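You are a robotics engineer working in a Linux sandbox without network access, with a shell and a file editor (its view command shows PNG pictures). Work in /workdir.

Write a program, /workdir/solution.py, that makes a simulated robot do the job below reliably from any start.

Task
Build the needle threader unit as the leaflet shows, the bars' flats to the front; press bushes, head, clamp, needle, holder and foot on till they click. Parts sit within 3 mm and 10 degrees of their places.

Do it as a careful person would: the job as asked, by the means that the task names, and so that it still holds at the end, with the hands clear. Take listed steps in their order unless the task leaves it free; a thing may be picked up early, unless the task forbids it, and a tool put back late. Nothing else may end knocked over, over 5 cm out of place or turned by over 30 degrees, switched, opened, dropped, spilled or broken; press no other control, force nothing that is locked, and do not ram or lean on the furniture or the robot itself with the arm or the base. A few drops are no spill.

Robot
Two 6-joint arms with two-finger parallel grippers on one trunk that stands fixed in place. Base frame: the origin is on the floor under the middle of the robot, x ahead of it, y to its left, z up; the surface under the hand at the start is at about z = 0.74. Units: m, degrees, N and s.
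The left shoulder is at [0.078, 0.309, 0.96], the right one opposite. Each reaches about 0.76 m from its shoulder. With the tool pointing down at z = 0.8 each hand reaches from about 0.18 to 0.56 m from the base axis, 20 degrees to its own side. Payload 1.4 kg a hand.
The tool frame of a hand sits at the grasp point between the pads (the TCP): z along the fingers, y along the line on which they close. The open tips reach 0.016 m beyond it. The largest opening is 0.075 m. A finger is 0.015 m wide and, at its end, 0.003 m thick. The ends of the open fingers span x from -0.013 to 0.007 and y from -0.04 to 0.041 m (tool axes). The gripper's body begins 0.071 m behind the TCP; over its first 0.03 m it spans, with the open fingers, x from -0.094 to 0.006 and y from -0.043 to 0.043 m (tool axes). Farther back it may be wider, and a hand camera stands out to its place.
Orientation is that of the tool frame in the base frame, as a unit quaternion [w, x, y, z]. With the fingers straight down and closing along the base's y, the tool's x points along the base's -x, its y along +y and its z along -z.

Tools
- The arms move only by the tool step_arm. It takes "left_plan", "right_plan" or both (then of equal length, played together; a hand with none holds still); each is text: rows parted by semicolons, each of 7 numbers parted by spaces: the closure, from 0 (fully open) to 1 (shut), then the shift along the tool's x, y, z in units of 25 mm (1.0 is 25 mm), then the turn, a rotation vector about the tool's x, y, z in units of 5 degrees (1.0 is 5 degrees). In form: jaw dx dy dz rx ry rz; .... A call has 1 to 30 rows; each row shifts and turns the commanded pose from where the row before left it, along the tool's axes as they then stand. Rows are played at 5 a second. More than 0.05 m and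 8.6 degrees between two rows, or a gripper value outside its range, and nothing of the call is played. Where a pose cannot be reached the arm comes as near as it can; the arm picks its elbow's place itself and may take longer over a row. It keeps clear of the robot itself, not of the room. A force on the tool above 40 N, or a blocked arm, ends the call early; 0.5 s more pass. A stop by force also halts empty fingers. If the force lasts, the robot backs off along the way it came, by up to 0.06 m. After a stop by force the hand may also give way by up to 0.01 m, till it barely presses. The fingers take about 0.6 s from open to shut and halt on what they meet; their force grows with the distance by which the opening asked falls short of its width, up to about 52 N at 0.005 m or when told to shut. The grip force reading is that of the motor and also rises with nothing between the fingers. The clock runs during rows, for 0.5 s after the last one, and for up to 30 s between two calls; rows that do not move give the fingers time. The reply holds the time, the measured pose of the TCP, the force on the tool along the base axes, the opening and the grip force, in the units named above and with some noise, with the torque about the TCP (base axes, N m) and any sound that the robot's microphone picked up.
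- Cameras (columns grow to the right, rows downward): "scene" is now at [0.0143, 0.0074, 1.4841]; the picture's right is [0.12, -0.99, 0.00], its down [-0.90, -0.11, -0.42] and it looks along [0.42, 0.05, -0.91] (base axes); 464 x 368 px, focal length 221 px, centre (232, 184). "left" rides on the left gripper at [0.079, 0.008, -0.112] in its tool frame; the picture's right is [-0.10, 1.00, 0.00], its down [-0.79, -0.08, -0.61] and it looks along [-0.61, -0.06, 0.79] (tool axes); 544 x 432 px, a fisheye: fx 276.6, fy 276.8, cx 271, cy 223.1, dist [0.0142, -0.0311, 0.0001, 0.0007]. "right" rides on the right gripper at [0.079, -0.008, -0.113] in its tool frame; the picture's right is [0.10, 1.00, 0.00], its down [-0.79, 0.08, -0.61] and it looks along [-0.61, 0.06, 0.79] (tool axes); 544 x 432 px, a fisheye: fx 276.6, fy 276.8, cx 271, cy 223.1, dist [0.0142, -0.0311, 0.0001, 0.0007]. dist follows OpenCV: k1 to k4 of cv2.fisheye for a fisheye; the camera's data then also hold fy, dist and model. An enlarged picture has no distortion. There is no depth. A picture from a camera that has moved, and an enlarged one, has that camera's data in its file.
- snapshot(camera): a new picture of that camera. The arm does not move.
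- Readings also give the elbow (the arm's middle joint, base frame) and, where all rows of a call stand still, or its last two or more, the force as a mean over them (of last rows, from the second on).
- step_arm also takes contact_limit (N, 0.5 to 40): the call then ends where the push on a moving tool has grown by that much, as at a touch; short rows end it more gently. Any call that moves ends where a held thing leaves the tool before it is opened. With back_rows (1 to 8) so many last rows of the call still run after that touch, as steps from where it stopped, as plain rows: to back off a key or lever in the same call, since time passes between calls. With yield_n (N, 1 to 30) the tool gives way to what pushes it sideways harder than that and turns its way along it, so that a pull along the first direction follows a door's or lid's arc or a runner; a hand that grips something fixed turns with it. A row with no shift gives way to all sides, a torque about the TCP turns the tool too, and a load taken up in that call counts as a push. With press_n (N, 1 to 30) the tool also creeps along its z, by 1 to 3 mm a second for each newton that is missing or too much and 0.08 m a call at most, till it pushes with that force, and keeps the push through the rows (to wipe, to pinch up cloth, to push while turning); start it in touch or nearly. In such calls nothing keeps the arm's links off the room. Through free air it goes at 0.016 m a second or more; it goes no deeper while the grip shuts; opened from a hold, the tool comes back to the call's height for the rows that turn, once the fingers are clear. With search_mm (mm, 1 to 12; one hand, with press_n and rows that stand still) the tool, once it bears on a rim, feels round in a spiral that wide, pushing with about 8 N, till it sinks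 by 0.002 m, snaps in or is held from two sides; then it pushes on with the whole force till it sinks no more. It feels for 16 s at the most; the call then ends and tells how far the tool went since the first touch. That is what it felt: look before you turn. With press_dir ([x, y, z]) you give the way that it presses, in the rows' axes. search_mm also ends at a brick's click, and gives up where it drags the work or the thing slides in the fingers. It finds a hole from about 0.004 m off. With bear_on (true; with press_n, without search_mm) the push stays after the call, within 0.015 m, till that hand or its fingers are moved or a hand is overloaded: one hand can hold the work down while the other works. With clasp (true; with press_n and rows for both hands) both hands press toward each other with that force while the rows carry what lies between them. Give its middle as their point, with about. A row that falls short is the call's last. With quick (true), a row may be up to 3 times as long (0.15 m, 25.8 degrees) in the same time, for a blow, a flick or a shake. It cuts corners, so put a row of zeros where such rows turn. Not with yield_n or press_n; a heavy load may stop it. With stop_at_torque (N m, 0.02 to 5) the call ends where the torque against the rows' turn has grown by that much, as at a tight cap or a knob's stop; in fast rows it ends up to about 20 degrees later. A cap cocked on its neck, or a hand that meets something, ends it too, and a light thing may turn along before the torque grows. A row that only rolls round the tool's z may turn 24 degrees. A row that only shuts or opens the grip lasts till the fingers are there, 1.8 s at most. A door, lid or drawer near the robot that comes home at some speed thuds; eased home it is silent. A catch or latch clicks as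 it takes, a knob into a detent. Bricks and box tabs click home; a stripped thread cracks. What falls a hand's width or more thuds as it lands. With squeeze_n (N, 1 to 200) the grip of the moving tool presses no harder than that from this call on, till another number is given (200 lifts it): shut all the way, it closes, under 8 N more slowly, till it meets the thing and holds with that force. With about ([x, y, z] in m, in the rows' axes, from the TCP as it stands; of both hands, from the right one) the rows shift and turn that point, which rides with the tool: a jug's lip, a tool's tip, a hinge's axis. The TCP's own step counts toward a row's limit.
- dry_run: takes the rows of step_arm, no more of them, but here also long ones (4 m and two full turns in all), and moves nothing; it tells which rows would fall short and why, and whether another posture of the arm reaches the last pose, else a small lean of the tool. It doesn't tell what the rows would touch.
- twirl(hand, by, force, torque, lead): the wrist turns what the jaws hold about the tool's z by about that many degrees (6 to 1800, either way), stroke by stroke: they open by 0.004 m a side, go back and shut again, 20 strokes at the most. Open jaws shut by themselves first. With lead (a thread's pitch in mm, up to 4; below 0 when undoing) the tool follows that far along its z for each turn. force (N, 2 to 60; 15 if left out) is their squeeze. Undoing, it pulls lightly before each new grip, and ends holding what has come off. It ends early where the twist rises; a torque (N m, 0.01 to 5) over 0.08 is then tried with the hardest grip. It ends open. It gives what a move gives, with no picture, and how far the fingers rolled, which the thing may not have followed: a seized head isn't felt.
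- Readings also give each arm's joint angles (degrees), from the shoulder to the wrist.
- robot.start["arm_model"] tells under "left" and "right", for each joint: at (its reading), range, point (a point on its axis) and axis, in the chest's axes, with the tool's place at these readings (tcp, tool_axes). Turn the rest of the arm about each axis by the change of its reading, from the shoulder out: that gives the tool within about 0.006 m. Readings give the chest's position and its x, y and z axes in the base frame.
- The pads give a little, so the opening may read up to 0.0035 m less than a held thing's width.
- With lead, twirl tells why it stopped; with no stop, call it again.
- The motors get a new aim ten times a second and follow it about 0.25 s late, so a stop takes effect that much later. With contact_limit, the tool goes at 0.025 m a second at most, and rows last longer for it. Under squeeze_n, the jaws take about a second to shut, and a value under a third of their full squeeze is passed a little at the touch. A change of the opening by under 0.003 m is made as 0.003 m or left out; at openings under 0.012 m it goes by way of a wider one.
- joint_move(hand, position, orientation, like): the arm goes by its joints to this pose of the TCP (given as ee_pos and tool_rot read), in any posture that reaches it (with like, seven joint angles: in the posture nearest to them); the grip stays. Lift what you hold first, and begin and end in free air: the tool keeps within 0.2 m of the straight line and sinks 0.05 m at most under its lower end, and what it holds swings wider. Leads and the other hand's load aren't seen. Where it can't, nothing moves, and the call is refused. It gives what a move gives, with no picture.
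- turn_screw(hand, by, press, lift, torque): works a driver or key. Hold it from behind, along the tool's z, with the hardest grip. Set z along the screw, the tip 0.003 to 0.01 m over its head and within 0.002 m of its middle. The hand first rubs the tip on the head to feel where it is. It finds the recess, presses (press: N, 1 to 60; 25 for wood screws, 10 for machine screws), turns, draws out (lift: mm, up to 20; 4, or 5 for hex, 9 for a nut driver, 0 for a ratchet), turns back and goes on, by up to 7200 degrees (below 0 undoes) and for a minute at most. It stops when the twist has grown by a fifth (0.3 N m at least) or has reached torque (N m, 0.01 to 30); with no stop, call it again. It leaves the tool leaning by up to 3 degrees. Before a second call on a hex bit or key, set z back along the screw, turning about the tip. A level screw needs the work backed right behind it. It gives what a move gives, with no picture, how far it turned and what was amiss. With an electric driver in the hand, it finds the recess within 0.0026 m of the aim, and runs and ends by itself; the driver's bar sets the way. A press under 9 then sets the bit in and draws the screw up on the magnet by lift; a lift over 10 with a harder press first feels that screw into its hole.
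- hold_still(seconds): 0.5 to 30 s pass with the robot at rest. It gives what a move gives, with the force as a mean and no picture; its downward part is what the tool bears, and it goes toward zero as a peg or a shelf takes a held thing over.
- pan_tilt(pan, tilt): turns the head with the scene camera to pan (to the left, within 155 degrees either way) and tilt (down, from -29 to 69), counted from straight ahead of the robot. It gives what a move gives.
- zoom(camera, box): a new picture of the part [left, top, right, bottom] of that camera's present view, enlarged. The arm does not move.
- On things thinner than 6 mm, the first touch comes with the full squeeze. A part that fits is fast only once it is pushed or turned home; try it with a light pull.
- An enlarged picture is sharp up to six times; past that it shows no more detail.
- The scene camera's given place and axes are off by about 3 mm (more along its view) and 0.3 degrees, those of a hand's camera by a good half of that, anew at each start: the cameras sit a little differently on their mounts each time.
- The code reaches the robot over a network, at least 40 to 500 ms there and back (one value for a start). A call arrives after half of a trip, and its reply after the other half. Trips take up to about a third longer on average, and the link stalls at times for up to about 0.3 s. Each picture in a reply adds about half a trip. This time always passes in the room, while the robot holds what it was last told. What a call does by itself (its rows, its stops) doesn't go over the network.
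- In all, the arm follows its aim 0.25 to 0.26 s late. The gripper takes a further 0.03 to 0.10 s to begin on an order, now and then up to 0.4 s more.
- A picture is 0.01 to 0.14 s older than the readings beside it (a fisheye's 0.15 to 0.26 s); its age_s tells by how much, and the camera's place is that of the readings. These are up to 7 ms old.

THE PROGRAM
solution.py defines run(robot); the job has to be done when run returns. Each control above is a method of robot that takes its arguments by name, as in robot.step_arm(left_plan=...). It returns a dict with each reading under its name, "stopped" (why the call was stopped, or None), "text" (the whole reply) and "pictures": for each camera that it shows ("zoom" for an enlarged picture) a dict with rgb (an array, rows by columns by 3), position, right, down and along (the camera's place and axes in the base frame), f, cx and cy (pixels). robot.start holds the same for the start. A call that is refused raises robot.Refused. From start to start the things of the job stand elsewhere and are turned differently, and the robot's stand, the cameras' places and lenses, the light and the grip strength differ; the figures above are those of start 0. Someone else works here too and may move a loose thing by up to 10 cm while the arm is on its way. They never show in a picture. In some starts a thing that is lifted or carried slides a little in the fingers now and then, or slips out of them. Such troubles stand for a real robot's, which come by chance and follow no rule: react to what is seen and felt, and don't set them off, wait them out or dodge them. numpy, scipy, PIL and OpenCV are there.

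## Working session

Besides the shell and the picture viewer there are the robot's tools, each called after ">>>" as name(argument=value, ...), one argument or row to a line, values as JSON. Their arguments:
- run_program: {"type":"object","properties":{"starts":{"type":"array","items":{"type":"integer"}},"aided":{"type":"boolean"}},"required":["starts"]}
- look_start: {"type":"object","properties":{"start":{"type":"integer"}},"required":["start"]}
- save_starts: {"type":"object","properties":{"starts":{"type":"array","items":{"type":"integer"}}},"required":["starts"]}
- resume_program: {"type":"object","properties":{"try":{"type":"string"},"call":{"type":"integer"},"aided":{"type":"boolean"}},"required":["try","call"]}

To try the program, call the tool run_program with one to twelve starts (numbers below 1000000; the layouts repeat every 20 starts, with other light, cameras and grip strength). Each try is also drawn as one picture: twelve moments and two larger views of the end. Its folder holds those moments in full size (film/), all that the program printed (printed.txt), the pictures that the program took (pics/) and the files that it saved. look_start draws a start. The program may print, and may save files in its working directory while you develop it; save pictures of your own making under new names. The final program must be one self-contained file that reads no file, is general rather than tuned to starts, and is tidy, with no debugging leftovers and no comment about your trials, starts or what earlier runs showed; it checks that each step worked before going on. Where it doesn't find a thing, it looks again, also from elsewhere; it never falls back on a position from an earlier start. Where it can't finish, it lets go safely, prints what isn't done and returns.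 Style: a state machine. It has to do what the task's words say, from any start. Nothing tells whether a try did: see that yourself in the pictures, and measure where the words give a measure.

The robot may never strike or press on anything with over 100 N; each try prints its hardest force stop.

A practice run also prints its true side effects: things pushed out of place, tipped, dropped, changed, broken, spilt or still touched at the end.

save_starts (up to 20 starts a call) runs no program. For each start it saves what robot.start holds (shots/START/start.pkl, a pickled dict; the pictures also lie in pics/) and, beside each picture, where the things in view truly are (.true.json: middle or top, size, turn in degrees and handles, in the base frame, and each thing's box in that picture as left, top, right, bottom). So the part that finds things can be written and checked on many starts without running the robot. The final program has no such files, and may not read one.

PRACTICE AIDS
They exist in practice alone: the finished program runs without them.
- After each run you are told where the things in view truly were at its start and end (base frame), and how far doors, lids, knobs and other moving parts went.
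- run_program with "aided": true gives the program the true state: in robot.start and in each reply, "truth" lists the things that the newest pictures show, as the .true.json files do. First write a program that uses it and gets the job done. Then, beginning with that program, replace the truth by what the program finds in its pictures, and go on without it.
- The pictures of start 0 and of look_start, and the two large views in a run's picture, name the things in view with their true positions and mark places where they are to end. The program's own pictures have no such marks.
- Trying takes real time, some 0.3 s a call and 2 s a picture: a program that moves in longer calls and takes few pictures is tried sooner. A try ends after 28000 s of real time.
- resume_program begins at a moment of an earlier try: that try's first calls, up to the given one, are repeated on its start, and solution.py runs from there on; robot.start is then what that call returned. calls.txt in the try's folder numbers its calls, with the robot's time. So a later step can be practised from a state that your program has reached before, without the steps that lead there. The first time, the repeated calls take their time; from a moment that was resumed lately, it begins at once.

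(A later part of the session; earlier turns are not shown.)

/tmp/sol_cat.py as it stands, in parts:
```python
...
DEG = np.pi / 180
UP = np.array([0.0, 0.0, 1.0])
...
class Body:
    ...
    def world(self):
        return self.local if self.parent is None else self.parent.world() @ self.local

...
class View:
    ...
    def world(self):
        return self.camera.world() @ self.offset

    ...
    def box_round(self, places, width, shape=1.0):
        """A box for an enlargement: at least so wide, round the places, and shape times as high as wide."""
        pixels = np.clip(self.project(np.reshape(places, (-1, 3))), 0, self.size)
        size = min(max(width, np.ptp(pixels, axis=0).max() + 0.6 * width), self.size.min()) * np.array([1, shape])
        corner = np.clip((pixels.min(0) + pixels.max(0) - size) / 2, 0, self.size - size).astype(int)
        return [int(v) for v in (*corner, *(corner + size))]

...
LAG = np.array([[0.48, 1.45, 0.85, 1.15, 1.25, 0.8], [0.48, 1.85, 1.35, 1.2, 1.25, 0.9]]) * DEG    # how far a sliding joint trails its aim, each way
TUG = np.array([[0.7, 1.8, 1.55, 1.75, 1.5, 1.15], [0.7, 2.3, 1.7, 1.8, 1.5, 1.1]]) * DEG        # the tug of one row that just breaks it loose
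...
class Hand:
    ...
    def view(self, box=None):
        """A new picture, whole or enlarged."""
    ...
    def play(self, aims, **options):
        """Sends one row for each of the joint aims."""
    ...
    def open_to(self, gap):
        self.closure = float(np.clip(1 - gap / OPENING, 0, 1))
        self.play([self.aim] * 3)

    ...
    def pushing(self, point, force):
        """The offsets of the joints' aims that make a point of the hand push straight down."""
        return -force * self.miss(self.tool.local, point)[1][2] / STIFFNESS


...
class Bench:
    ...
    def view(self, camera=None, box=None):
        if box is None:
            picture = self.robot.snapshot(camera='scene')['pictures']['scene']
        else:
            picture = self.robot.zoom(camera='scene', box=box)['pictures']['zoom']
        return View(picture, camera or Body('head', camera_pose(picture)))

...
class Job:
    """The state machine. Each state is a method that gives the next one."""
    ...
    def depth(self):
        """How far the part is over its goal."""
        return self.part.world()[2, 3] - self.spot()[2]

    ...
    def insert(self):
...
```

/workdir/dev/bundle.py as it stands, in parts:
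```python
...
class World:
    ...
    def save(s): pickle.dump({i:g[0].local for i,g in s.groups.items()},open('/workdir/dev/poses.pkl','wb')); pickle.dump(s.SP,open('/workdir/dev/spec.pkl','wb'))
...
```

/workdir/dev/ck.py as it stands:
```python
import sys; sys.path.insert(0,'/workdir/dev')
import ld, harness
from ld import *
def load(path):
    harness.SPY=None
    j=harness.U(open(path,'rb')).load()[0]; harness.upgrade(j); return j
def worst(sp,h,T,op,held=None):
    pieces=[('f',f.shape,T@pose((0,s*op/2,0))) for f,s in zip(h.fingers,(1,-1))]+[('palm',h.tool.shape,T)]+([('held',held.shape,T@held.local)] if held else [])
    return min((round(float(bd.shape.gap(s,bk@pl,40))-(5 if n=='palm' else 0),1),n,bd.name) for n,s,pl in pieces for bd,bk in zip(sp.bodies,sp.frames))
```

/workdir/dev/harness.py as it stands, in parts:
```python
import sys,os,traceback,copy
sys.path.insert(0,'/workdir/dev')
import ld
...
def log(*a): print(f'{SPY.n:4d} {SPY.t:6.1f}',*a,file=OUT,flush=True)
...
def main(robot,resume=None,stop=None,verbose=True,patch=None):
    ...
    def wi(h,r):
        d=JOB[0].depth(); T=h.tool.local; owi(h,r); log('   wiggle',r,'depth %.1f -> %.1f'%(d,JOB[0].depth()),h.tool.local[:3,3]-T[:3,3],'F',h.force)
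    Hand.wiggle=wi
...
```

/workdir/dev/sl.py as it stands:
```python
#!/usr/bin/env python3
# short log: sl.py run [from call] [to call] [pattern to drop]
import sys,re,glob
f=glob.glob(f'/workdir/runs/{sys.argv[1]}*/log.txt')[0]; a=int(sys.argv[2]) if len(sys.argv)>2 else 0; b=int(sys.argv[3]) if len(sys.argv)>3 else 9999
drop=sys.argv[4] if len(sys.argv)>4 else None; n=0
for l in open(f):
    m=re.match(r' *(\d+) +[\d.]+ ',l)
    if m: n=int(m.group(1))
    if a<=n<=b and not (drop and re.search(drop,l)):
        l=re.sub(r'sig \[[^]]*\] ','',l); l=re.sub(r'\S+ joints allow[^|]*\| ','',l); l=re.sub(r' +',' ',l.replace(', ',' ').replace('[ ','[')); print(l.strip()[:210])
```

```bash
cd /workdir; python3 dev/sl.py 044_start468 0 900 'nudge|alt|settle|real' | cut -c1-230 | head -120
```

```text
733 1300.7 share 0 [{'centre': [0.517 -0.006 0.944] 'yaw': -90.0 'tilt': 2} {'centre': [0.506 -0.006 0.957] 'yaw': -90.0 'tilt': 1}]
735 1302.4 share 0.25 [{'centre': [0.517 -0.006 0.944] 'yaw': -90.0 'tilt': 3} {'centre': [0.505 -0.006 0.956] 'yaw': -90.0 'tilt': 1}]
737 1304.0 share 0.5 [{'centre': [0.515 -0.007 0.944] 'yaw': -90.0 'tilt': 5} {'centre': [0.503 -0.007 0.953] 'yaw': -90.0 'tilt': 1}]
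739 1305.8 share 0.75 [{'centre': [0.515 -0.007 0.944] 'yaw': -90.0 'tilt': 6} {'centre': [0.503 -0.007 0.953] 'yaw': -90.0 'tilt': 1}]
740 1307.9 !! step_arm stopped in row 4 (right hand): the arm was blocked; the commanded pose is now the measured one stops so far: 1 | stopped in row 4 (right hand): the arm was blocked; the commanded pose is 
742 1309.8 RECOVER foot
743 1310.9 BACK_OFF foot gap 15.0 off [-1.1 0.55 1.11] tilt [0.48 0.65] yaw 0.7
743 1310.9 LIFT foot gap 15.0 off [-1.1 0.55 1.11] tilt [0.48 0.65] yaw 0.7 hold [0.36 0.24 -0.04 0.18 -0.27 0.25]
744 1313.5 slide 19 miss [0.14 -0.68 0.66 0.05 -0.02 -0.03] F [-3.9 -3.1 -2.4] gap 15.0
744 1313.5 CARRY foot gap 15.0 off [-1.25 1.22 19.83] tilt [0.5 0.7] yaw 0.8
746 1315.3 fit W all 0.52/1678 part 0.38/91 right [0.8 1.7 -0.7 -0.1 0.0 -0.1] presser b [0.0 -0.2 -1.0] needle ba [0.1 -0.0 0.2] shaft [-0.0 -0.2 -4.0]
747 1315.3 fit Z all 0.55/3466 part 0.56/136 right [0.1 0.0 0.1 0.0 -0.0 -0.0] foot [0.0 -0.0 0.0 -0.1 -0.1 -0.0] presser b [-0.0 -0.3 -0.6] needle ba [0.1 0.0 -0.3] shaft [-0.1 -0.4 -5.0]
747 1315.3 ALIGN foot gap 15.0 off [-0.06 1.95 18.85] tilt [0.27 -0.13] yaw 0.1 hold [0.39 0.18 -0.01 0.19 -0.32 0.3 ]
748 1318.6 slide 8 miss [-0.09 -2.27 -0.08 -0.34 0.13 -0.14] F [1.3 0.7 0.3] gap 15.0
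751 1321.0 fit Z all 0.56/1828 part 0.62/70 right [-0.2 -0.7 0.2 0.0 0.0 0.1] foot [-0.0 -0.1 -0.0 -0.0 0.0 0.1] presser b [-0.0 -0.3 -0.4] needle ba [0.0 0.0 -0.3] shaft [-0.1 -0.4 -4.9]
754 1324.0 fit Z all 0.57/1841 part 0.65/73 right [0.2 0.5 -0.3 -0.0 -0.0 -0.0] foot [0.0 -0.0 -0.0 0.1 -0.0 0.3] presser b [0.0 -0.4 -0.6] needle ba [0.1 0.0 0.0] shaft [-0.1 -0.5 -4.8]
756 1327.0 ENGAGE foot gap 15.0 off [-1.3 0.41 10.15] tilt [-0.17 0.2 ] yaw 0.4
757 1328.3 push depth 5.8 xy [-0.6 1. ] tilt [0.2 0.5] M [-0.03 0.01 0.01] F [-1. -1.3 1.4]
758 1329.7 push depth 4.4 xy [0.1 -0.1] tilt [0.3 0.6] M [-0.05 0.03 0.05] F [-1.2 -1.6 1.8]
759 1331.1 push depth 4.4 xy [-0.3 0.7] tilt [0.3 0.6] M [-0.02 0.04 0. ] F [-0.4 -1. 2.7]
760 1334.3 wiggle 0.5 depth 4.4 -> 4.3 [0.45 0.27 -0.11] F [-3. -1.3 1.8]
761 1337.5 wiggle 1.2 depth 4.3 -> 4.4 [0.28 -0.16 0.04] F [-2.8 -2. 1.6]
762 1340.7 wiggle 2 depth 4.4 -> 4.3 [0.27 0.11 -0.05] F [-5.9 -2.9 1.5]
763 1342.1 push depth 4.4 xy [0.7 1.1] tilt [0.1 0.6] M [0.05 0.01 0. ] F [-1.38 -0.44 1.77]
764 1342.1 share 0 [{'centre': [0.517 -0.006 0.944] 'yaw': -91.0 'tilt': 2} {'centre': [0.506 -0.007 0.957] 'yaw': -91.0 'tilt': 1}]
765 1343.8 push depth 4.1 xy [-0. 0.8] tilt [0.2 0.8] M [0.03 -0.09 0.01] F [-0.67 -0.59 3.75]
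766 1343.8 share 0.25 [{'centre': [0.517 -0.007 0.944] 'yaw': -91.0 'tilt': 3} {'centre': [0.506 -0.007 0.957] 'yaw': -91.0 'tilt': 1}]
767 1345.4 push depth -0.1 xy [-2.1 -0.6] tilt [1.3 0.9] M [-0.02 -0.11 0.04] F [-0.77 0.06 10.25]
768 1345.4 share 0.5 [{'centre': [0.515 -0.008 0.944] 'yaw': -90.0 'tilt': 5} {'centre': [0.503 -0.008 0.953] 'yaw': -90.0 'tilt': 2}]
769 1347.1 push depth -1.0 xy [-2.7 -0.6] tilt [1.5 1.3] M [0.03 -0.22 0. ] F [-2.39 -1.86 14.01]
770 1347.1 share 0.75 [{'centre': [0.515 -0.007 0.944] 'yaw': -90.0 'tilt': 6} {'centre': [0.503 -0.007 0.953] 'yaw': -90.0 'tilt': 2}]
771 1348.8 push depth -2.6 xy [-3.8 -0.5] tilt [1.7 1.4] M [0.08 -0.3 -0.01] F [-1.57 -0.9 19.83]
772 1348.8 share 1 [{'centre': [0.515 -0.007 0.944] 'yaw': -90.0 'tilt': 6} {'centre': [0.503 -0.007 0.953] 'yaw': -90.0 'tilt': 2}]
773 1351.1 !! step_arm stopped in row 4 (right hand): the arm was blocked; the commanded pose is now the measured one stops so far: 2 | stopped in row 4 (right hand): the arm was blocked; the commanded pose is 
775 1353.0 RECOVER foot
776 1354.0 BACK_OFF foot gap 15.0 off [-2.57 2.39 0.52] tilt [0.89 0.71] yaw 0.6
776 1354.0 LIFT foot gap 15.0 off [-2.57 2.39 0.52] tilt [0.89 0.71] yaw 0.6 hold [0.35 0.19 -0.02 0.38 -0.25 0.59]
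777 1356.7 slide 20 miss [0.19 1.25 -0.37 0.09 -0.03 -0. ] F [-2.3 -3.1 -0.9] gap 15.0
777 1356.7 CARRY foot gap 15.0 off [-2.77 1.11 20.87] tilt [0.92 0.81] yaw 0.6
779 1358.5 fit W all 0.53/1677 part 0.47/92 right [-0.2 0.1 -0.0 0.1 0.0 0.0] presser b [0.0 -0.4 -0.7] needle ba [0.2 0.0 0.0] shaft [-0.1 -0.2 -4.4]
780 1358.5 fit Z all 0.55/3484 part 0.56/137 right [0.1 0.1 0.2 -0.0 -0.0 -0.0] foot [0.1 0.0 0.2 -0.0 -1.0 -0.1] presser b [-0.0 -0.5 -0.3] needle ba [0.0 0.1 -0.2] shaft [-0.1 -0.3 -5.0]
780 1358.5 ALIGN foot gap 15.0 off [-1.05 0.78 19.16] tilt [-0.77 0.19] yaw -0.0 hold [0.4 0.25 0.19 0.33 -1.28 0.21]
781 1361.8 slide 8 miss [1.19 -0.59 2.85 0.21 0.03 -0.18] F [-0.1 -0.9 -0.1] gap 15.0
790 1371.3 fit Z all 0.58/1831 part 0.64/69 right [-0.4 -0.8 0.1 0.0 -0.0 0.1] foot [0.0 -0.1 0.2 0.1 -0.9 -0.1] presser b [-0.0 -0.5 -0.4] needle ba [0.0 0.1 0.8] shaft [-0.1 -0.4 -5.0]
792 1373.1 fit Z all 0.57/1841 part 0.65/70 right [0.5 0.4 -0.2 -0.1 0.0 -0.0] foot [0.0 0.0 0.2 -0.1 -0.9 0.1] presser b [-0.0 -0.5 -0.4] needle ba [0.0 0.0 0.5] shaft [-0.1 -0.4 -4.9]
792 1373.1 ENGAGE foot gap 15.0 off [-1.3 0.12 10.06] tilt [-0.24 0.12] yaw 0.2
793 1375.3 push depth 5.8 xy [-1. 1.5] tilt [0.1 0.4] M [-0.03 0. -0.05] F [-1.3 -0.8 -0.3]
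794 1376.7 push depth 4.3 xy [-1.1 1.4] tilt [0.2 0.5] M [-0.01 -0.01 0. ] F [-0.2 -0.7 0.7]
795 1378.0 push depth 0.8 xy [-0.6 1. ] tilt [0.5 0.8] M [0. 0.01 0.01] F [-2.9 -1.9 2. ]
795 1378.0 INSERT foot gap 15.0 off [-2.03 1.08 0.72] tilt [0.47 0.77] yaw 0.3
796 1380.0 slide 2 miss [0.22 -0.39 -1.99 0.04 0.2 0.1 ] F [0.8 1.7 1.1] gap 15.0
798 1381.4 share 0 [{'centre': [0.516 -0.007 0.944] 'yaw': -90.0 'tilt': 2} {'centre': [0.505 -0.007 0.954] 'yaw': -91.0 'tilt': 1}]
800 1383.1 share 0.25 [{'centre': [0.516 -0.007 0.944] 'yaw': -90.0 'tilt': 3} {'centre': [0.504 -0.007 0.954] 'yaw': -91.0 'tilt': 1}]
802 1384.8 share 0.5 [{'centre': [0.516 -0.007 0.944] 'yaw': -90.0 'tilt': 4} {'centre': [0.504 -0.007 0.953] 'yaw': -91.0 'tilt': 1}]
803 1386.5 !! step_arm None heard: snap | stops so far: 2
804 1386.5 share 0.75 [{'centre': [0.515 -0.007 0.944] 'yaw': -90.0 'tilt': 4} {'centre': [0.504 -0.007 0.952] 'yaw': -91.0 'tilt': 1}]
805 1388.8 !! step_arm stopped in row 4 (right hand): the arm was blocked; the commanded pose is now the measured one stops so far: 3 | stopped in row 4 (right hand): the arm was blocked; the commanded pose is 
807 1390.7 RECOVER foot
808 1391.8 BACK_OFF foot gap 15.0 off [-1.96 0.95 -0.55] tilt [-0.15 -0.02] yaw -0.0
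808 1391.8 LIFT foot gap 15.0 off [-1.96 0.95 -0.55] tilt [-0.15 -0.02] yaw -0.0 hold [0.38 0.26 0.14 0.27 -1.19 0.41]
809 1394.5 slide 21 miss [1.1 0.99 3.69 0.32 -0.39 0.03] F [-3.2 -2.9 -2.8] gap 15.0
809 1394.5 CARRY foot gap 15.0 off [-3.18 -0.14 16.77] tilt [0.23 0.3 ] yaw -0.1
811 1396.3 fit W all 0.48/1669 part 0.37/95 right [-0.6 -0.5 0.2 0.0 0.0 0.1] presser b [-0.3 -0.2 -3.0] needle ba [0.1 -0.1 0.5] shaft [-0.0 -0.2 -4.1]
812 1396.3 fit Z all 0.54/3463 part 0.62/134 right [0.1 -0.1 0.2 -0.0 0.0 -0.0] foot [0.1 0.0 0.2 0.1 -1.4 0.1] presser b [-0.5 0.1 -2.6] needle ba [0.1 0.0 0.1] shaft [-0.1 -0.3 -5.1]
812 1396.3 ALIGN foot gap 15.0 off [-0.49 1.31 21.98] tilt [-0.76 -0.43] yaw -0.0 hold [0.4 0.26 0.23 0.44 -1.66 0.36]
813 1400.0 slide 11 miss [2.74 -0.68 5. 0.34 -0.53 -0.18] F [-1.7 -2.3 -1.1] gap 15.0
817 1403.6 fit Z all 0.55/1844 part 0.56/69 right [-0.0 -0.2 0.0 0.1 -0.0 0.0] foot [0.1 -0.1 0.2 0.1 -1.1 0.1] presser b [0.1 0.0 6.9] needle ba [0.1 0.0 0.2] shaft [-0.1 -0.4 -4.9]
825 1412.6 fit Z all 0.55/1846 part 0.59/76 right [-0.2 -1.0 0.8 0.1 0.0 0.1] foot [0.1 0.0 0.2 0.0 -0.8 0.1] presser b [0.7 -0.2 0.5] needle ba [0.0 0.1 0.1] shaft [-0.1 -0.3 -4.6]
831 1419.2 fit Z all 0.55/1859 part 0.50/70 right [0.3 0.6 -0.4 -0.1 -0.0 -0.0] foot [0.0 -0.0 0.1 0.0 -0.9 0.0] presser b [0.9 0.0 1.1] needle ba [0.0 0.1 0.1] shaft [-0.2 -0.3 -5.0]
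837 1425.9 fit Z all 0.54/1865 part 0.48/70 right [0.2 0.5 -0.3 -0.0 -0.0 -0.0] foot [0.0 -0.1 0.1 -0.1 -0.7 0.0] presser b [1.0 0.2 3.7] needle ba [0.1 -0.0 0.3] shaft [-0.1 -0.4 -4.8]
837 1425.9 ENGAGE foot gap 15.0 off [0.31 -3.07 10.48] tilt [0.07 1.95] yaw -0.5
838 1427.9 push depth 8.3 xy [-0.2 0.3] tilt [0.2 2.1] M [0.02 0.06 0.05] F [-1.5 -2. 1.5]
839 1429.3 push depth 8.2 xy [-0.5 1.4] tilt [0.2 2.1] M [0.02 0.03 0.04] F [-2.8 -2.6 2.5]
840 1430.7 push depth 8.2 xy [0. 1.2] tilt [0.2 2. ] M [-0.03 0.09 -0.01] F [-3.2 -1.2 3.3]
841 1433.9 wiggle 0.5 depth 8.2 -> 8.3 [0.17 0.89 0.02] F [-2.8 -2.2 2.9]
842 1437.1 wiggle 1.2 depth 8.3 -> 8.3 [0.45 0.45 -0.02] F [-2.6 -1.3 3.8]
843 1440.3 wiggle 2 depth 8.3 -> 8.5 [0.37 -0.36 0.19] F [-2.2 -0.9 3.7]
843 1440.3 BACK_OFF foot gap 15.0 off [11.94 -1.4 5.48] tilt [-0.4 2.37] yaw -0.8
843 1440.3 LIFT foot gap 15.0 off [11.94 -1.4 5.48] tilt [-0.4 2.37] yaw -0.8 hold [10.52 0.67 -2.73 0.26 -1. 0.34]
844 1442.3 slide 8 miss [1.75 0.51 2.46 0.16 -0.47 -0.14] F [-2.8 -3.4 -1.5] gap 15.0
844 1442.3 CARRY foot gap 15.0 off [10.03 -1.92 10.89] tilt [0.06 2.53] yaw -0.6
845 1449.4 !! step_arm None heard: pop pop | stops so far: 3
847 1451.2 fit W all 0.17/1687 part 0.00/67 right [-0.2 -0.3 0.3 -0.1 -0.1 0.1] presser b [-0.2 -0.1 0.1] needle ba [-0.1 -0.1 -0.6] shaft [0.2 0.2 0.6]
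848 1451.2 fit W all 0.19/1711 part -0.01/67 right [-0.2 -0.3 0.6 -0.2 -0.1 0.0] presser b [-0.1 -0.0 0.3] needle ba [-0.1 -0.1 -1.5] shaft [0.1 0.2 0.5]
849 1451.2 fit W all 0.18/1696 part -0.01/67 right [-0.2 -0.5 0.8 -0.3 -0.2 0.1] presser b [-0.1 -0.0 0.2] needle ba [-0.3 -0.4 -0.5] shaft [0.1 0.2 0.6]
850 1451.2 fit W all 0.19/1715 part -0.02/67 right [-0.1 -0.5 0.9 -0.4 -0.3 0.1] frame [15.0 9.1 -0.0 -0.0 0.0 -11.3] presser b [-0.3 -0.2 -0.4] needle ba [-0.3 -0.5 -0.6] shaft [0.2 0.5 0.6]
851 1451.2 fit W all 0.16/1646 part -0.02/67 right [0.2 -0.7 0.7 -0.4 -0.2 0.2] presser b [-0.0 0.1 0.3] needle ba [-0.1 -0.1 -1.2] shaft [0.1 0.1 0.4]
852 1451.2 fit W all 0.16/1664 part -0.02/67 right [0.1 -1.2 2.2 -1.1 -0.5 0.2] frame [18.5 16.4 -0.0 0.0 0.0 -11.3] presser b [-0.2 -0.1 -0.5] needle ba [-0.1 -0.2 -0.5] shaft [0.3 0.5 1.0]
852 1451.2 TROUBLE the pictures do not show the bench where it should be
852 1451.2 RECOVER foot
855 1459.8 slide 35 miss [-3.53 -1.13 -3.33 -0.1 0.71 -0.17] F [1.2 -0.6 -1.2] gap 29.8
855 1459.8 SEARCH foot
855 1459.8 PLAN foot
855 1459.8 APPROACH foot right (0 45) (0 45) at [441. -255. 766.]
859 1464.3 fit W all 0.11/1753 part 0.16/100 right [0.7 -1.4 3.1 -2.4 -0.6 0.2] presser b [-0.1 0.0 -0.0] needle ba [0.0 0.0 -0.6] shaft [0.1 0.2 0.2]
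860 1464.3 fit W all 0.12/1771 part 0.17/99 right [0.7 -1.1 2.5 -2.0 -0.6 0.3] presser b [-0.2 0.0 -0.2] needle ba [0.1 0.1 -0.2] shaft [0.2 0.3 0.8]
861 1464.3 fit W all 0.13/1760 part -0.00/90 right [-0.3 1.3 0.3 -0.3 -0.1 -0.2] presser b [0.1 0.2 0.4] needle ba [0.1 0.1 -0.2] shaft [0.3 0.3 0.9]
862 1464.3 fit W all 0.16/1767 part 0.09/100 right [0.3 0.5 0.3 -0.4 -0.0 0.2] frame [18.0 15.0 0.0 0.0 0.0 0.0] presser b [-0.1 0.0 0.3] needle ba [-0.1 -0.2 -1.0] shaft [0.3 0.3 0.4]
863 1464.3 fit W all 0.12/1772 part -0.03/90 right [-0.3 0.8 0.8 -0.8 -0.2 -0.3] presser b [0.2 0.3 0.4] needle ba [0.1 0.1 -0.8] shaft [0.4 0.5 0.8]
864 1464.3 fit W all 0.14/1755 part 0.13/101 right [1.3 -0.8 0.7 -1.1 -0.4 0.5] frame [18.6 10.9 -0.0 -0.0 0.0 -12.4] presser b [-0.2 -0.3 -0.3] needle ba [-0.2 -0.4 -0.5] shaft [0.1 0.2 -0.3]
864 1464.3 TROUBLE the pictures do not show the bench where it should be
864 1464.3 RECOVER foot
865 1469.2 PLAN foot
865 1469.2 APPROACH foot right (0 45) (0 45) at [441. -255. 766.]
869 1473.4 fit W all 0.12/1778 part 0.07/88 right [-0.0 0.4 1.0 -1.0 -0.2 -0.1] presser b [0.0 0.1 0.1] needle ba [0.1 0.0 -0.8] shaft [0.2 0.3 0.3]
870 1473.4 fit W all 0.10/1791 part 0.13/86 right [0.3 -0.9 3.6 -2.5 -0.3 0.1] presser b [-0.3 -0.0 -0.1] needle ba [-0.1 -0.1 -0.5] shaft [0.2 0.2 0.1]
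871 1473.4 fit W all 0.11/1770 part 0.09/87 right [-0.2 -1.0 2.0 -2.0 -0.0 -0.3] presser b [-0.1 0.1 -0.3] needle ba [-0.1 -0.1 -0.3] shaft [0.2 0.2 -0.2]
872 1473.4 fit W all 0.15/1728 part 0.07/88 right [1.2 -0.5 0.6 -1.1 -0.4 0.4] frame [17.4 11.1 -0.0 0.0 0.0 -17.0] presser b [-0.2 -0.2 0.2] needle ba [-0.0 -0.0 -0.5] shaft [0.2 0.5 -0.3]
873 1473.4 fit W all 0.10/1767 part 0.10/89 right [0.2 -1.3 2.8 -2.3 -0.2 -0.1] presser b [-0.2 0.1 -0.1] needle ba [-0.0 -0.0 -0.4] shaft [0.0 0.1 -0.6]
874 1473.4 fit W all 0.13/1732 part 0.07/102 right [0.3 0.6 0.2 -0.5 -0.1 0.1] frame [18.5 14.3 -0.0 0.0 0.0 -2.8] presser b [-0.1 0.0 0.1] needle ba [-0.2 -0.2 -0.8] shaft [0.4 0.6 0.8]
874 1473.4 TROUBLE the pictures do not show the bench where it should be
874 1473.4 RECOVER foot
875 1477.9 PLAN foot
875 1477.9 APPROACH foot right (0 45) (0 45) at [441. -255. 766.]
879 1482.0 fit W all 0.08/1780 part 0.12/99 right [1.0 -2.3 4.1 -3.3 -1.0 0.7] presser b [-0.3 -0.3 -0.3] needle ba [-0.1 -0.1 -0.3] shaft [0.0 0.0 -0.5]
880 1482.0 fit W all 0.10/1775 part 0.17/98 right [0.5 -1.6 3.7 -2.5 -0.4 0.3] presser b [-0.2 0.0 -0.1] needle ba [0.0 -0.0 -0.3] shaft [0.3 0.4 0.6]
881 1482.0 fit W all 0.10/1778 part 0.22/90 right [0.2 -1.9 3.3 -2.6 -0.3 0.1] presser b [-0.3 -0.0 -0.1] needle ba [-0.0 -0.0 -0.4] shaft [0.2 0.2 -0.2]
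882 1482.0 fit W all 0.07/1791 part 0.19/95 right [0.2 -2.4 6.5 -4.6 -1.8 0.1] frame [17.5 7.7 -0.0 0.0 0.0 -5.1] presser b [-0.3 -0.2 -0.3] needle ba [-0.0 -0.1 -0.0] shaft [0.4 0.6 1.2]
883 1482.0 fit W all 0.10/1785 part 0.16/98 right [0.8 -1.6 3.5 -2.6 -0.6 0.4] presser b [-0.2 -0.0 -0.2] needle ba [0.0 0.0 -0.3] shaft [0.1 0.2 -0.1]
884 1482.0 fit W all 0.07/1842 part 0.15/96 right [0.9 -1.7 7.1 -5.0 -1.9 0.3] frame [-0.7 5.9 -0.0 0.0 0.0 1.5] presser b [-0.1 0.1 -0.5] needle ba [-0.1 -0.2 -0.8] shaft [0.3 0.4 0.3]
```

```bash
cd /workdir; cat > solution.py <<'E'
import sys; sys.path.insert(0,'/workdir/dev')
import harness
from ld import *
def run(robot):
    def patch(job):
        def press(self):
            hand,part=self.hand,self.part
            base=hand.q; point=part.local[:3,3]; k=0
            try:
              for push in (27,31,34,37,40):
                hand.play([base+hand.pushing(point,share*push) for share in (0.5,0.7,0.85,1,1,1)])
                v=hand.view(hand.lens.box_round(part.world()[:3,3]+8*UP,70))
                Image.fromarray(v.rgb).save(f'load{k}.png'); k+=1
                T=harness.SPY.truth; T=[t for v in T.values() for t in v] if isinstance(T,dict) else T
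                harness.log('push',push,'depth %.1f'%self.depth(),hand.force,(hand.aim-hand.q)/DEG,[ {k:t[k] for k in t if k in('centre','tilt','yaw')} for t in T if 'bush' in t['name'] or 'frame' in t['name']])
                hand.play([base+hand.pushing(point,share*push) for share in (0.75,0.5)])
                if hand.clicks: break
              hand.play([(hand.aim + hand.q) / 2, hand.q, hand.q])
            except Interrupted as e: harness.log(e)
            harness.log('depth',self.depth()); hand.open_to(30)
            return None
        Job.press=press
    harness.main(robot,resume='/workdir/runs/043_start470/ck/0091_press_rear_bush.pkl',patch=patch)
E
```

```text
(no output)
```

>>> resume_program(
  try="043_start470",
  call=91,
  aided=true,
)

```text
start 470: the program ran to its end; ended at 155 s after 13 calls; force stops 0; side effects: tu frame is still touched; picture: runs/045_start470/film.png
truly, at the start (base frame, m): threader shaft middle [0.52, 0.24, 0.812], turned -90.0 degrees; needle bar middle [0.521, -0.03, 0.818], turned -90.0 degrees; presser bar middle [0.521, -0.095, 0.835], turned -90.0 degrees; oil ring middle [0.45, -0.03, 0.764], turned -90.0 degrees; presser spring middle [0.45, -0.095, 0.778], turned -90.0 degrees; presser collar middle [0.45, -0.16, 0.765], turned -90.0 degrees; threader lever middle [0.45, 0.255, 0.766], turned -90.0 degrees; stop collar middle [0.45, 0.33, 0.765], turned -90.0 degrees; bronze bush middle [0.313, 0.177, 0.761], turned -65.0 degrees; bronze bush middle [0.295, 0.333, 0.761], turned 6.0 degrees; threader head middle [0.394, 0.236, 0.767], turned -90.0 degrees; needle clamp middle [0.39, -0.036, 0.77], turned -90.0 degrees; foot holder middle [0.388, -0.095, 0.771], turned -90.0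 degrees; zigzag foot middle [0.385, -0.16, 0.765], turned -90.0 degrees; head frame middle [0.45, 0.105, 0.818], turned -90.0 degrees; threader parts board middle [0.425, 0.105, 0.758], turned -90.0 degrees
truly, at the end (base frame, m): threader shaft middle [0.52, 0.24, 0.812], turned -90.0 degrees; needle bar middle [0.521, -0.03, 0.818], turned -90.0 degrees; presser bar middle [0.521, -0.095, 0.835], turned -90.0 degrees; oil ring middle [0.45, -0.03, 0.764], turned -90.0 degrees; presser spring middle [0.45, -0.095, 0.778], turned -90.0 degrees; presser collar middle [0.45, -0.16, 0.765], turned -90.0 degrees; threader lever middle [0.45, 0.255, 0.766], turned -90.0 degrees; stop collar middle [0.45, 0.33, 0.765], turned -90.0 degrees; bronze bush middle [0.313, 0.177, 0.761], turned -65.0 degrees; bronze bush middle [0.467, 0.093, 0.85], turned -22.0 degrees; threader head middle [0.394, 0.236, 0.767], turned -90.0 degrees; needle clamp middle [0.39, -0.036, 0.77], turned -90.0 degrees; foot holder middle [0.388, -0.095, 0.771], turned -90.0 degrees; zigzag foot middle [0.385, -0.16, 0.765], turned -90.0 degrees; head frame middle [0.45, 0.105, 0.818], turned -90.0 degrees; threader parts board middle [0.425, 0.105, 0.758], turned -90.0 degrees
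```

```bash
cd /workdir; cut -c1-330 runs/045_start470/log.txt; python3 -c "
import cv2,glob,numpy as np
I=[cv2.resize(cv2.imread(f)[::-1,::-1],(400,400)) for f in sorted(glob.glob('/workdir/runs/045_start470/load*.png'))[:3]]
cv2.imwrite('/tmp/a.png',np.hstack(I))"
```

```text
  93  142.2 push 27 depth -3.3 [ 2.19 -1.02 23.38] [ 0.03  8.34  5.1   9.01 -0.01 -0.  ] [{'centre': [0.313, 0.177, 0.761], 'yaw': -65.0, 'tilt': 0}, {'centre': [0.467, 0.093, 0.85], 'yaw': -22.0, 'tilt': 0}, {'centre': [0.45, 0.105, 0.818], 'yaw': -90.0, 'tilt': 0}]
  96  145.2 push 31 depth -7.9 [ 3.36 -1.87 26.19] [-0.1   9.14  5.67 10.63 -0.13  0.04] [{'centre': [0.313, 0.177, 0.761], 'yaw': -65.0, 'tilt': 0}, {'centre': [0.467, 0.093, 0.85], 'yaw': -22.0, 'tilt': 0}, {'centre': [0.45, 0.105, 0.818], 'yaw': -90.0, 'tilt': 0}]
  99  148.4 push 34 depth -8.4 [ 2.75 -1.16 28.21] [ 0.23 10.08  6.17 11.92 -0.21  0.08] [{'centre': [0.313, 0.177, 0.761], 'yaw': -65.0, 'tilt': 0}, {'centre': [0.467, 0.093, 0.85], 'yaw': -22.0, 'tilt': 1}, {'centre': [0.45, 0.105, 0.818], 'yaw': -90.0, 'tilt': 0}]
 101  152.2    !! step_arm stopped in row 6 (left hand): the arm was blocked (hand on something outside); the commanded pose is now the measured one left joints allow a turn about the tool's z of: [120.0, -120.0] | stops so far: 1 | stopped in row 6 (left hand): the arm was blocked (hand on something outside); the commanded pose
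 103  154.1 stopped in row 6 (left hand): the arm was blocked (hand on something outside); the commanded pose is now the measured one
 103  154.1 depth 1.294772702522323
```

View /tmp/a.png

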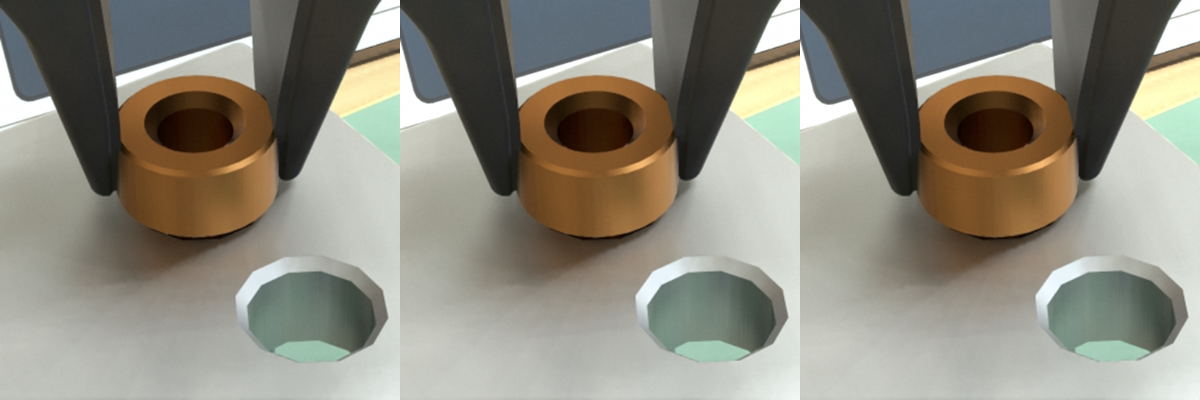

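```bash
cd /workdir; python3 - <<'E'
import sys; sys.path.insert(0,'/workdir/dev')
from ck import *
for run in sorted(glob.glob('/workdir/runs/043_*')+glob.glob('/workdir/runs/039_*')):
    f=sorted(glob.glob(run+'/ck/*choose*'))[-1]; j=load(f)
    print(run[-3:],*[(h.lag/LAG).mean(0).round(2)[1:4] for h in j.hands],*[(h.tug/TUG).mean(0).round(2)[1:4] for h in j.hands])
E
cat > solution.py <<'E'
import sys; sys.path.insert(0,'/workdir/dev')
import harness
from ld import *
def run(robot):
    def patch(job):
        def press(self):
            hand,part=self.hand,self.part
            base=hand.q; point=part.local[:3,3]; k=0
            try:
              for push in (35,38,41,44):
                hand.play([base+hand.pushing(point,share*push) for share in (0.3,0.5,0.7,0.85,1,1,0.75,0.5,0.35)])
                harness.log('push',push,'depth %.1f'%self.depth(),hand.force)
                if hand.clicks: break
              hand.play([(hand.aim + hand.q) / 2, hand.q, hand.q])
            except Interrupted as e: harness.log(e)
            harness.log('depth',self.depth()); hand.open_to(30)
            return None
        Job.press=press
    harness.main(robot,resume='/workdir/runs/043_start470/ck/0091_press_rear_bush.pkl',patch=patch)
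E
```

```text
422 [1.08 0.86 1.09] [1.   1.1  0.95] [1.32 1.24 1.26] [1.32 1.26 1.4 ]
423 [1.03 1.12 1.37] [1.1  1.11 1.28] [1.35 0.98 1.44] [1.34 1.14 1.36]
425 [1.01 1.18 1.07] [0.89 0.86 0.99] [1.41 1.25 1.28] [1.31 0.97 0.93]
426 [1.11 1.07 1.12] [1.03 1.07 1.01] [1.54 1.05 1.35] [1. 1. 1.]
429 [1.   0.88 1.17] [1.06 0.97 0.98] [1.23 1.   1.16] [1.44 1.18 1.09]
431 [1.07 1.01 1.09] [0.97 0.8  1.15] [1.55 0.99 1.11] [1. 1. 1.]
433 [1.04 0.97 1.16] [0.94 1.09 1.26] [1.48 1.18 1.35] [1.24 1.   1.12]
434 [1.03 1.05 0.93] [0.95 0.87 1.09] [1.39 1.35 0.95] [1. 1. 1.]
435 [1.2  0.71 1.01] [0.95 1.09 0.94] [1.37 1.04 1.16] [1.33 0.98 0.96]
437 [1.06 1.06 1.19] [0.96 0.92 1.03] [1.19 1.   1.15] [1.09 1.   1.13]
438 [1.07 1.32 1.23] [1.08 1.17 1.05] [1.31 1.39 1.3 ] [1. 1. 1.]Traceback (most recent call last):
  File "<stdin>", line 4, in <module>
IndexError: list index out of range
```

>>> resume_program(
  try="043_start470",
  call=91,
  aided=true,
)

```text
start 470: the program ran to its end; ended at 151 s after 6 calls; force stops 0; side effects: tu frame is still touched; picture: runs/046_start470/film.png
truly, at the start (base frame, m): threader shaft middle [0.52, 0.24, 0.812], turned -90.0 degrees; needle bar middle [0.521, -0.03, 0.818], turned -90.0 degrees; presser bar middle [0.521, -0.095, 0.835], turned -90.0 degrees; oil ring middle [0.45, -0.03, 0.764], turned -90.0 degrees; presser spring middle [0.45, -0.095, 0.778], turned -90.0 degrees; presser collar middle [0.45, -0.16, 0.765], turned -90.0 degrees; threader lever middle [0.45, 0.255, 0.766], turned -90.0 degrees; stop collar middle [0.45, 0.33, 0.765], turned -90.0 degrees; bronze bush middle [0.313, 0.177, 0.761], turned -65.0 degrees; bronze bush middle [0.295, 0.333, 0.761], turned 6.0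 degrees; threader head middle [0.394, 0.236, 0.767], turned -90.0 degrees; needle clamp middle [0.39, -0.036, 0.77], turned -90.0 degrees; foot holder middle [0.388, -0.095, 0.771], turned -90.0 degrees; zigzag foot middle [0.385, -0.16, 0.765], turned -90.0 degrees; head frame middle [0.45, 0.105, 0.818], turned -90.0 degrees; threader parts board middle [0.425, 0.105, 0.758], turned -90.0 degrees
truly, at the end (base frame, m): threader shaft middle [0.52, 0.24, 0.812], turned -90.0 degrees; needle bar middle [0.521, -0.03, 0.818], turned -90.0 degrees; presser bar middle [0.521, -0.095, 0.835], turned -90.0 degrees; oil ring middle [0.45, -0.03, 0.764], turned -90.0 degrees; presser spring middle [0.45, -0.095, 0.778], turned -90.0 degrees; presser collar middle [0.45, -0.16, 0.765], turned -90.0 degrees; return spring middle [0.52, 0.305, 0.772], turned -90.0 degrees; threader lever middle [0.45, 0.255, 0.766], turned -90.0 degrees; stop collar middle [0.45, 0.33, 0.765], turned -90.0 degrees; bronze bush middle [0.467, 0.093, 0.85], turned -22.0 degrees; threader head middle [0.394, 0.236, 0.767], turned -90.0 degrees; needle clamp middle [0.39, -0.036, 0.77], turned -90.0 degrees; machine needle middle [0.33, -0.03, 0.772], turned -90.0 degrees; foot holder middle [0.388, -0.095, 0.771], turned -90.0 degrees; zigzag foot middle [0.385, -0.16, 0.765], turned -90.0 degrees; head frame middle [0.45, 0.105, 0.818], turned -90.0 degrees
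```

```bash
cd /workdir; cut -c1-230 runs/046_start470/log.txt
```

```text
  92  143.1 push 35 depth 0.1 [ 0.7 -1.9 12.7]
  93  145.9 push 38 depth -0.2 [-1.3  1.3 11.9]
  94  148.2    !! step_arm stopped in row 9 (left hand): the arm was blocked (hand on something outside); the commanded pose is now the measured one left joints allow a turn about the tool's z of: [120.0, -120.0] | stops so far: 1
  96  150.0 stopped in row 9 (left hand): the arm was blocked (hand on something outside); the commanded pose is now the measured one
  96  150.0 depth 1.3764875530565632
```

```bash
cd /workdir; ls runs/046_start470 runs/046_start470/film | head -40; cat runs/046_start470/raw.txt | cut -c1-400 | tail -12; python3 dev/ov.py 043_start470 3 59 61 96 2>&1 | tail -1; cat dev/ov.py
```

```text
runs/046_start470:
calls.txt
cat.py
ck
film
film.png
log.txt
ov
plays.pkl
printed.txt
raw.txt
solution.py

runs/046_start470/film:
00_138s.png
01_138s.png
02_138s.png
03_146s.png
04_146s.png
05_146s.png
06_146s.png
07_146s.png
08_146s.png
09_151s.png
10_151s.png
11_151s.png
92 step_arm -0.42959 0.01886 -0.74877 -0.01391; 1.00000 -0.66210 -0.01081 -0.43209 0.01877 -0.74875 -0.01464; 1.00000 -0.81224 -0.01291 -0.52640 0.02241 -0.89849 -0.01854'}
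   left joints allow a turn about the tool's z of: [120.0, -120.0]
93 step_arm -0.46654 0.02330 -0.81049 -0.01685; 1.00000 -0.70914 -0.01264 -0.46977 0.02326 -0.81048 -0.01749; 1.00000 -0.87161 -0.01529 -0.57326 0.02786 -0.97256 -0.02182'}
   left joints allow a turn about the tool's z of: [120.0, -120.0]
94 step_arm -0.50287 0.02589 -0.87837 -0.01860; 1.00000 -0.75899 -0.01376 -0.50702 0.02587 -0.87835 -0.01929; 1.00000 -0.93493 -0.01671 -0.61993 0.03102 -1.05401 -0.02406'}
   left joints allow a turn about the tool's z of: [120.0, -120.0] | stops so far: 1 | stopped in row 9 (left hand): the arm was blocked (hand on something outside); the commanded pose is now the measured one
95 hold_still {'seconds': 0.5}
   stops so far: 1
96 joint_move 79306925), np.float64(0.2185700899417109), np.float64(0.9539175770577295), np.float64(-0.043546614015173554)], 'like': [28.4, 32.9, 0.0, 87.6, 35.8, 91.3, 2.3]}
   stops so far: 1
97 step_arm 0000 0.00000 0.00000 0.00000 0.00000 0.00000; 0.60000 0.00000 0.00000 0.00000 0.00000 0.00000 0.00000; 0.60000 0.00000 0.00000 0.00000 0.00000 0.00000 0.00000'}
   left joints allow a turn about the tool's z of: [120.0, -120.0] | stops so far: 1
#!/usr/bin/env python3
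# ov.py run cols n1 n2 ...   (r prefix: raw picture)
import sys,glob,cv2,numpy as np
d=glob.glob(f'/workdir/runs/{sys.argv[1]}*')[0]; cols=int(sys.argv[2]); ims=[]
for n in sys.argv[3:]:
    f=sorted(glob.glob(d+'/ov/*.jpg'),key=lambda p:abs(int(p[-8:-4])-int(n)))[0]
    im=cv2.imread(f)[::-1,::-1].copy(); cv2.putText(im,f[-8:-4],(3,16),0,0.55,(255,0,255),2); ims.append(im)
H=max(i.shape[0] for i in ims);W=max(i.shape[1] for i in ims)
M=np.zeros((H*((len(ims)+cols-1)//cols),W*cols,3),np.uint8)
for k,i in enumerate(ims): M[(k//cols)*H:(k//cols)*H+i.shape[0],(k%cols)*W:(k%cols)*W+i.shape[1]]=i
cv2.imwrite('/tmp/a.png',M)
```

View /tmp/a.png

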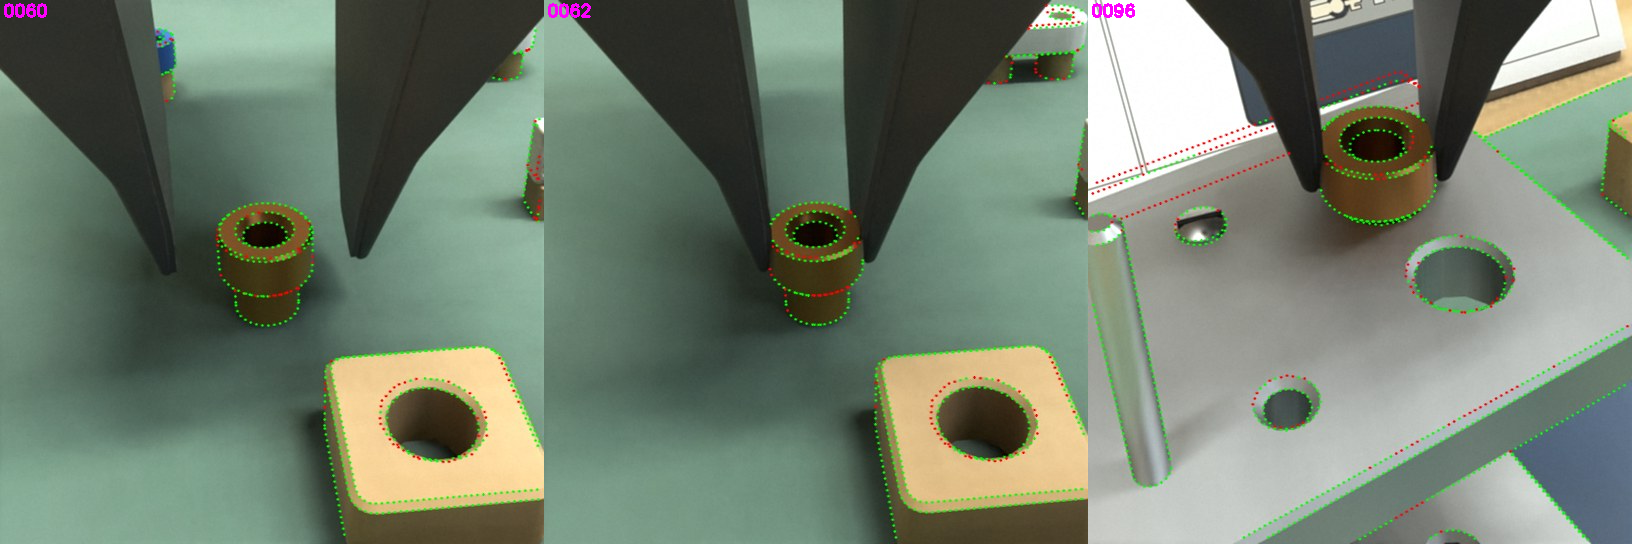

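```bash
cd /workdir; ls; wc -l src/*; ls runs | tail -20; cat solution.py | head -50
```

```text
dev
pics
runs
shots
solution.py
src
start0
   118 src/s1_geometry.py
   180 src/s2_shapes.py
    97 src/s3_model.py
   267 src/s4_vision.py
   294 src/s5_hand.py
   226 src/s6_bench.py
   234 src/s7_plan.py
   463 src/s8_job.py
  1879 total
040_start457
040_start458
040_start459
041_start0
042_start447
043_start460
043_start461
043_start463
043_start464
043_start467
043_start468
043_start470
043_start472
043_start473
043_start475
043_start476
043_start479
044_start468
045_start470
046_start470
import sys; sys.path.insert(0,'/workdir/dev')
import harness
from ld import *
def run(robot):
    def patch(job):
        def press(self):
            hand,part=self.hand,self.part
            base=hand.q; point=part.local[:3,3]; k=0
            try:
              for push in (35,38,41,44):
                hand.play([base+hand.pushing(point,share*push) for share in (0.3,0.5,0.7,0.85,1,1,0.75,0.5,0.35)])
                harness.log('push',push,'depth %.1f'%self.depth(),hand.force)
                if hand.clicks: break
              hand.play([(hand.aim + hand.q) / 2, hand.q, hand.q])
            except Interrupted as e: harness.log(e)
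            harness.log('depth',self.depth()); hand.open_to(30)
            return None
        Job.press=press
    harness.main(robot,resume='/workdir/runs/043_start470/ck/0091_press_rear_bush.pkl',patch=patch)
```

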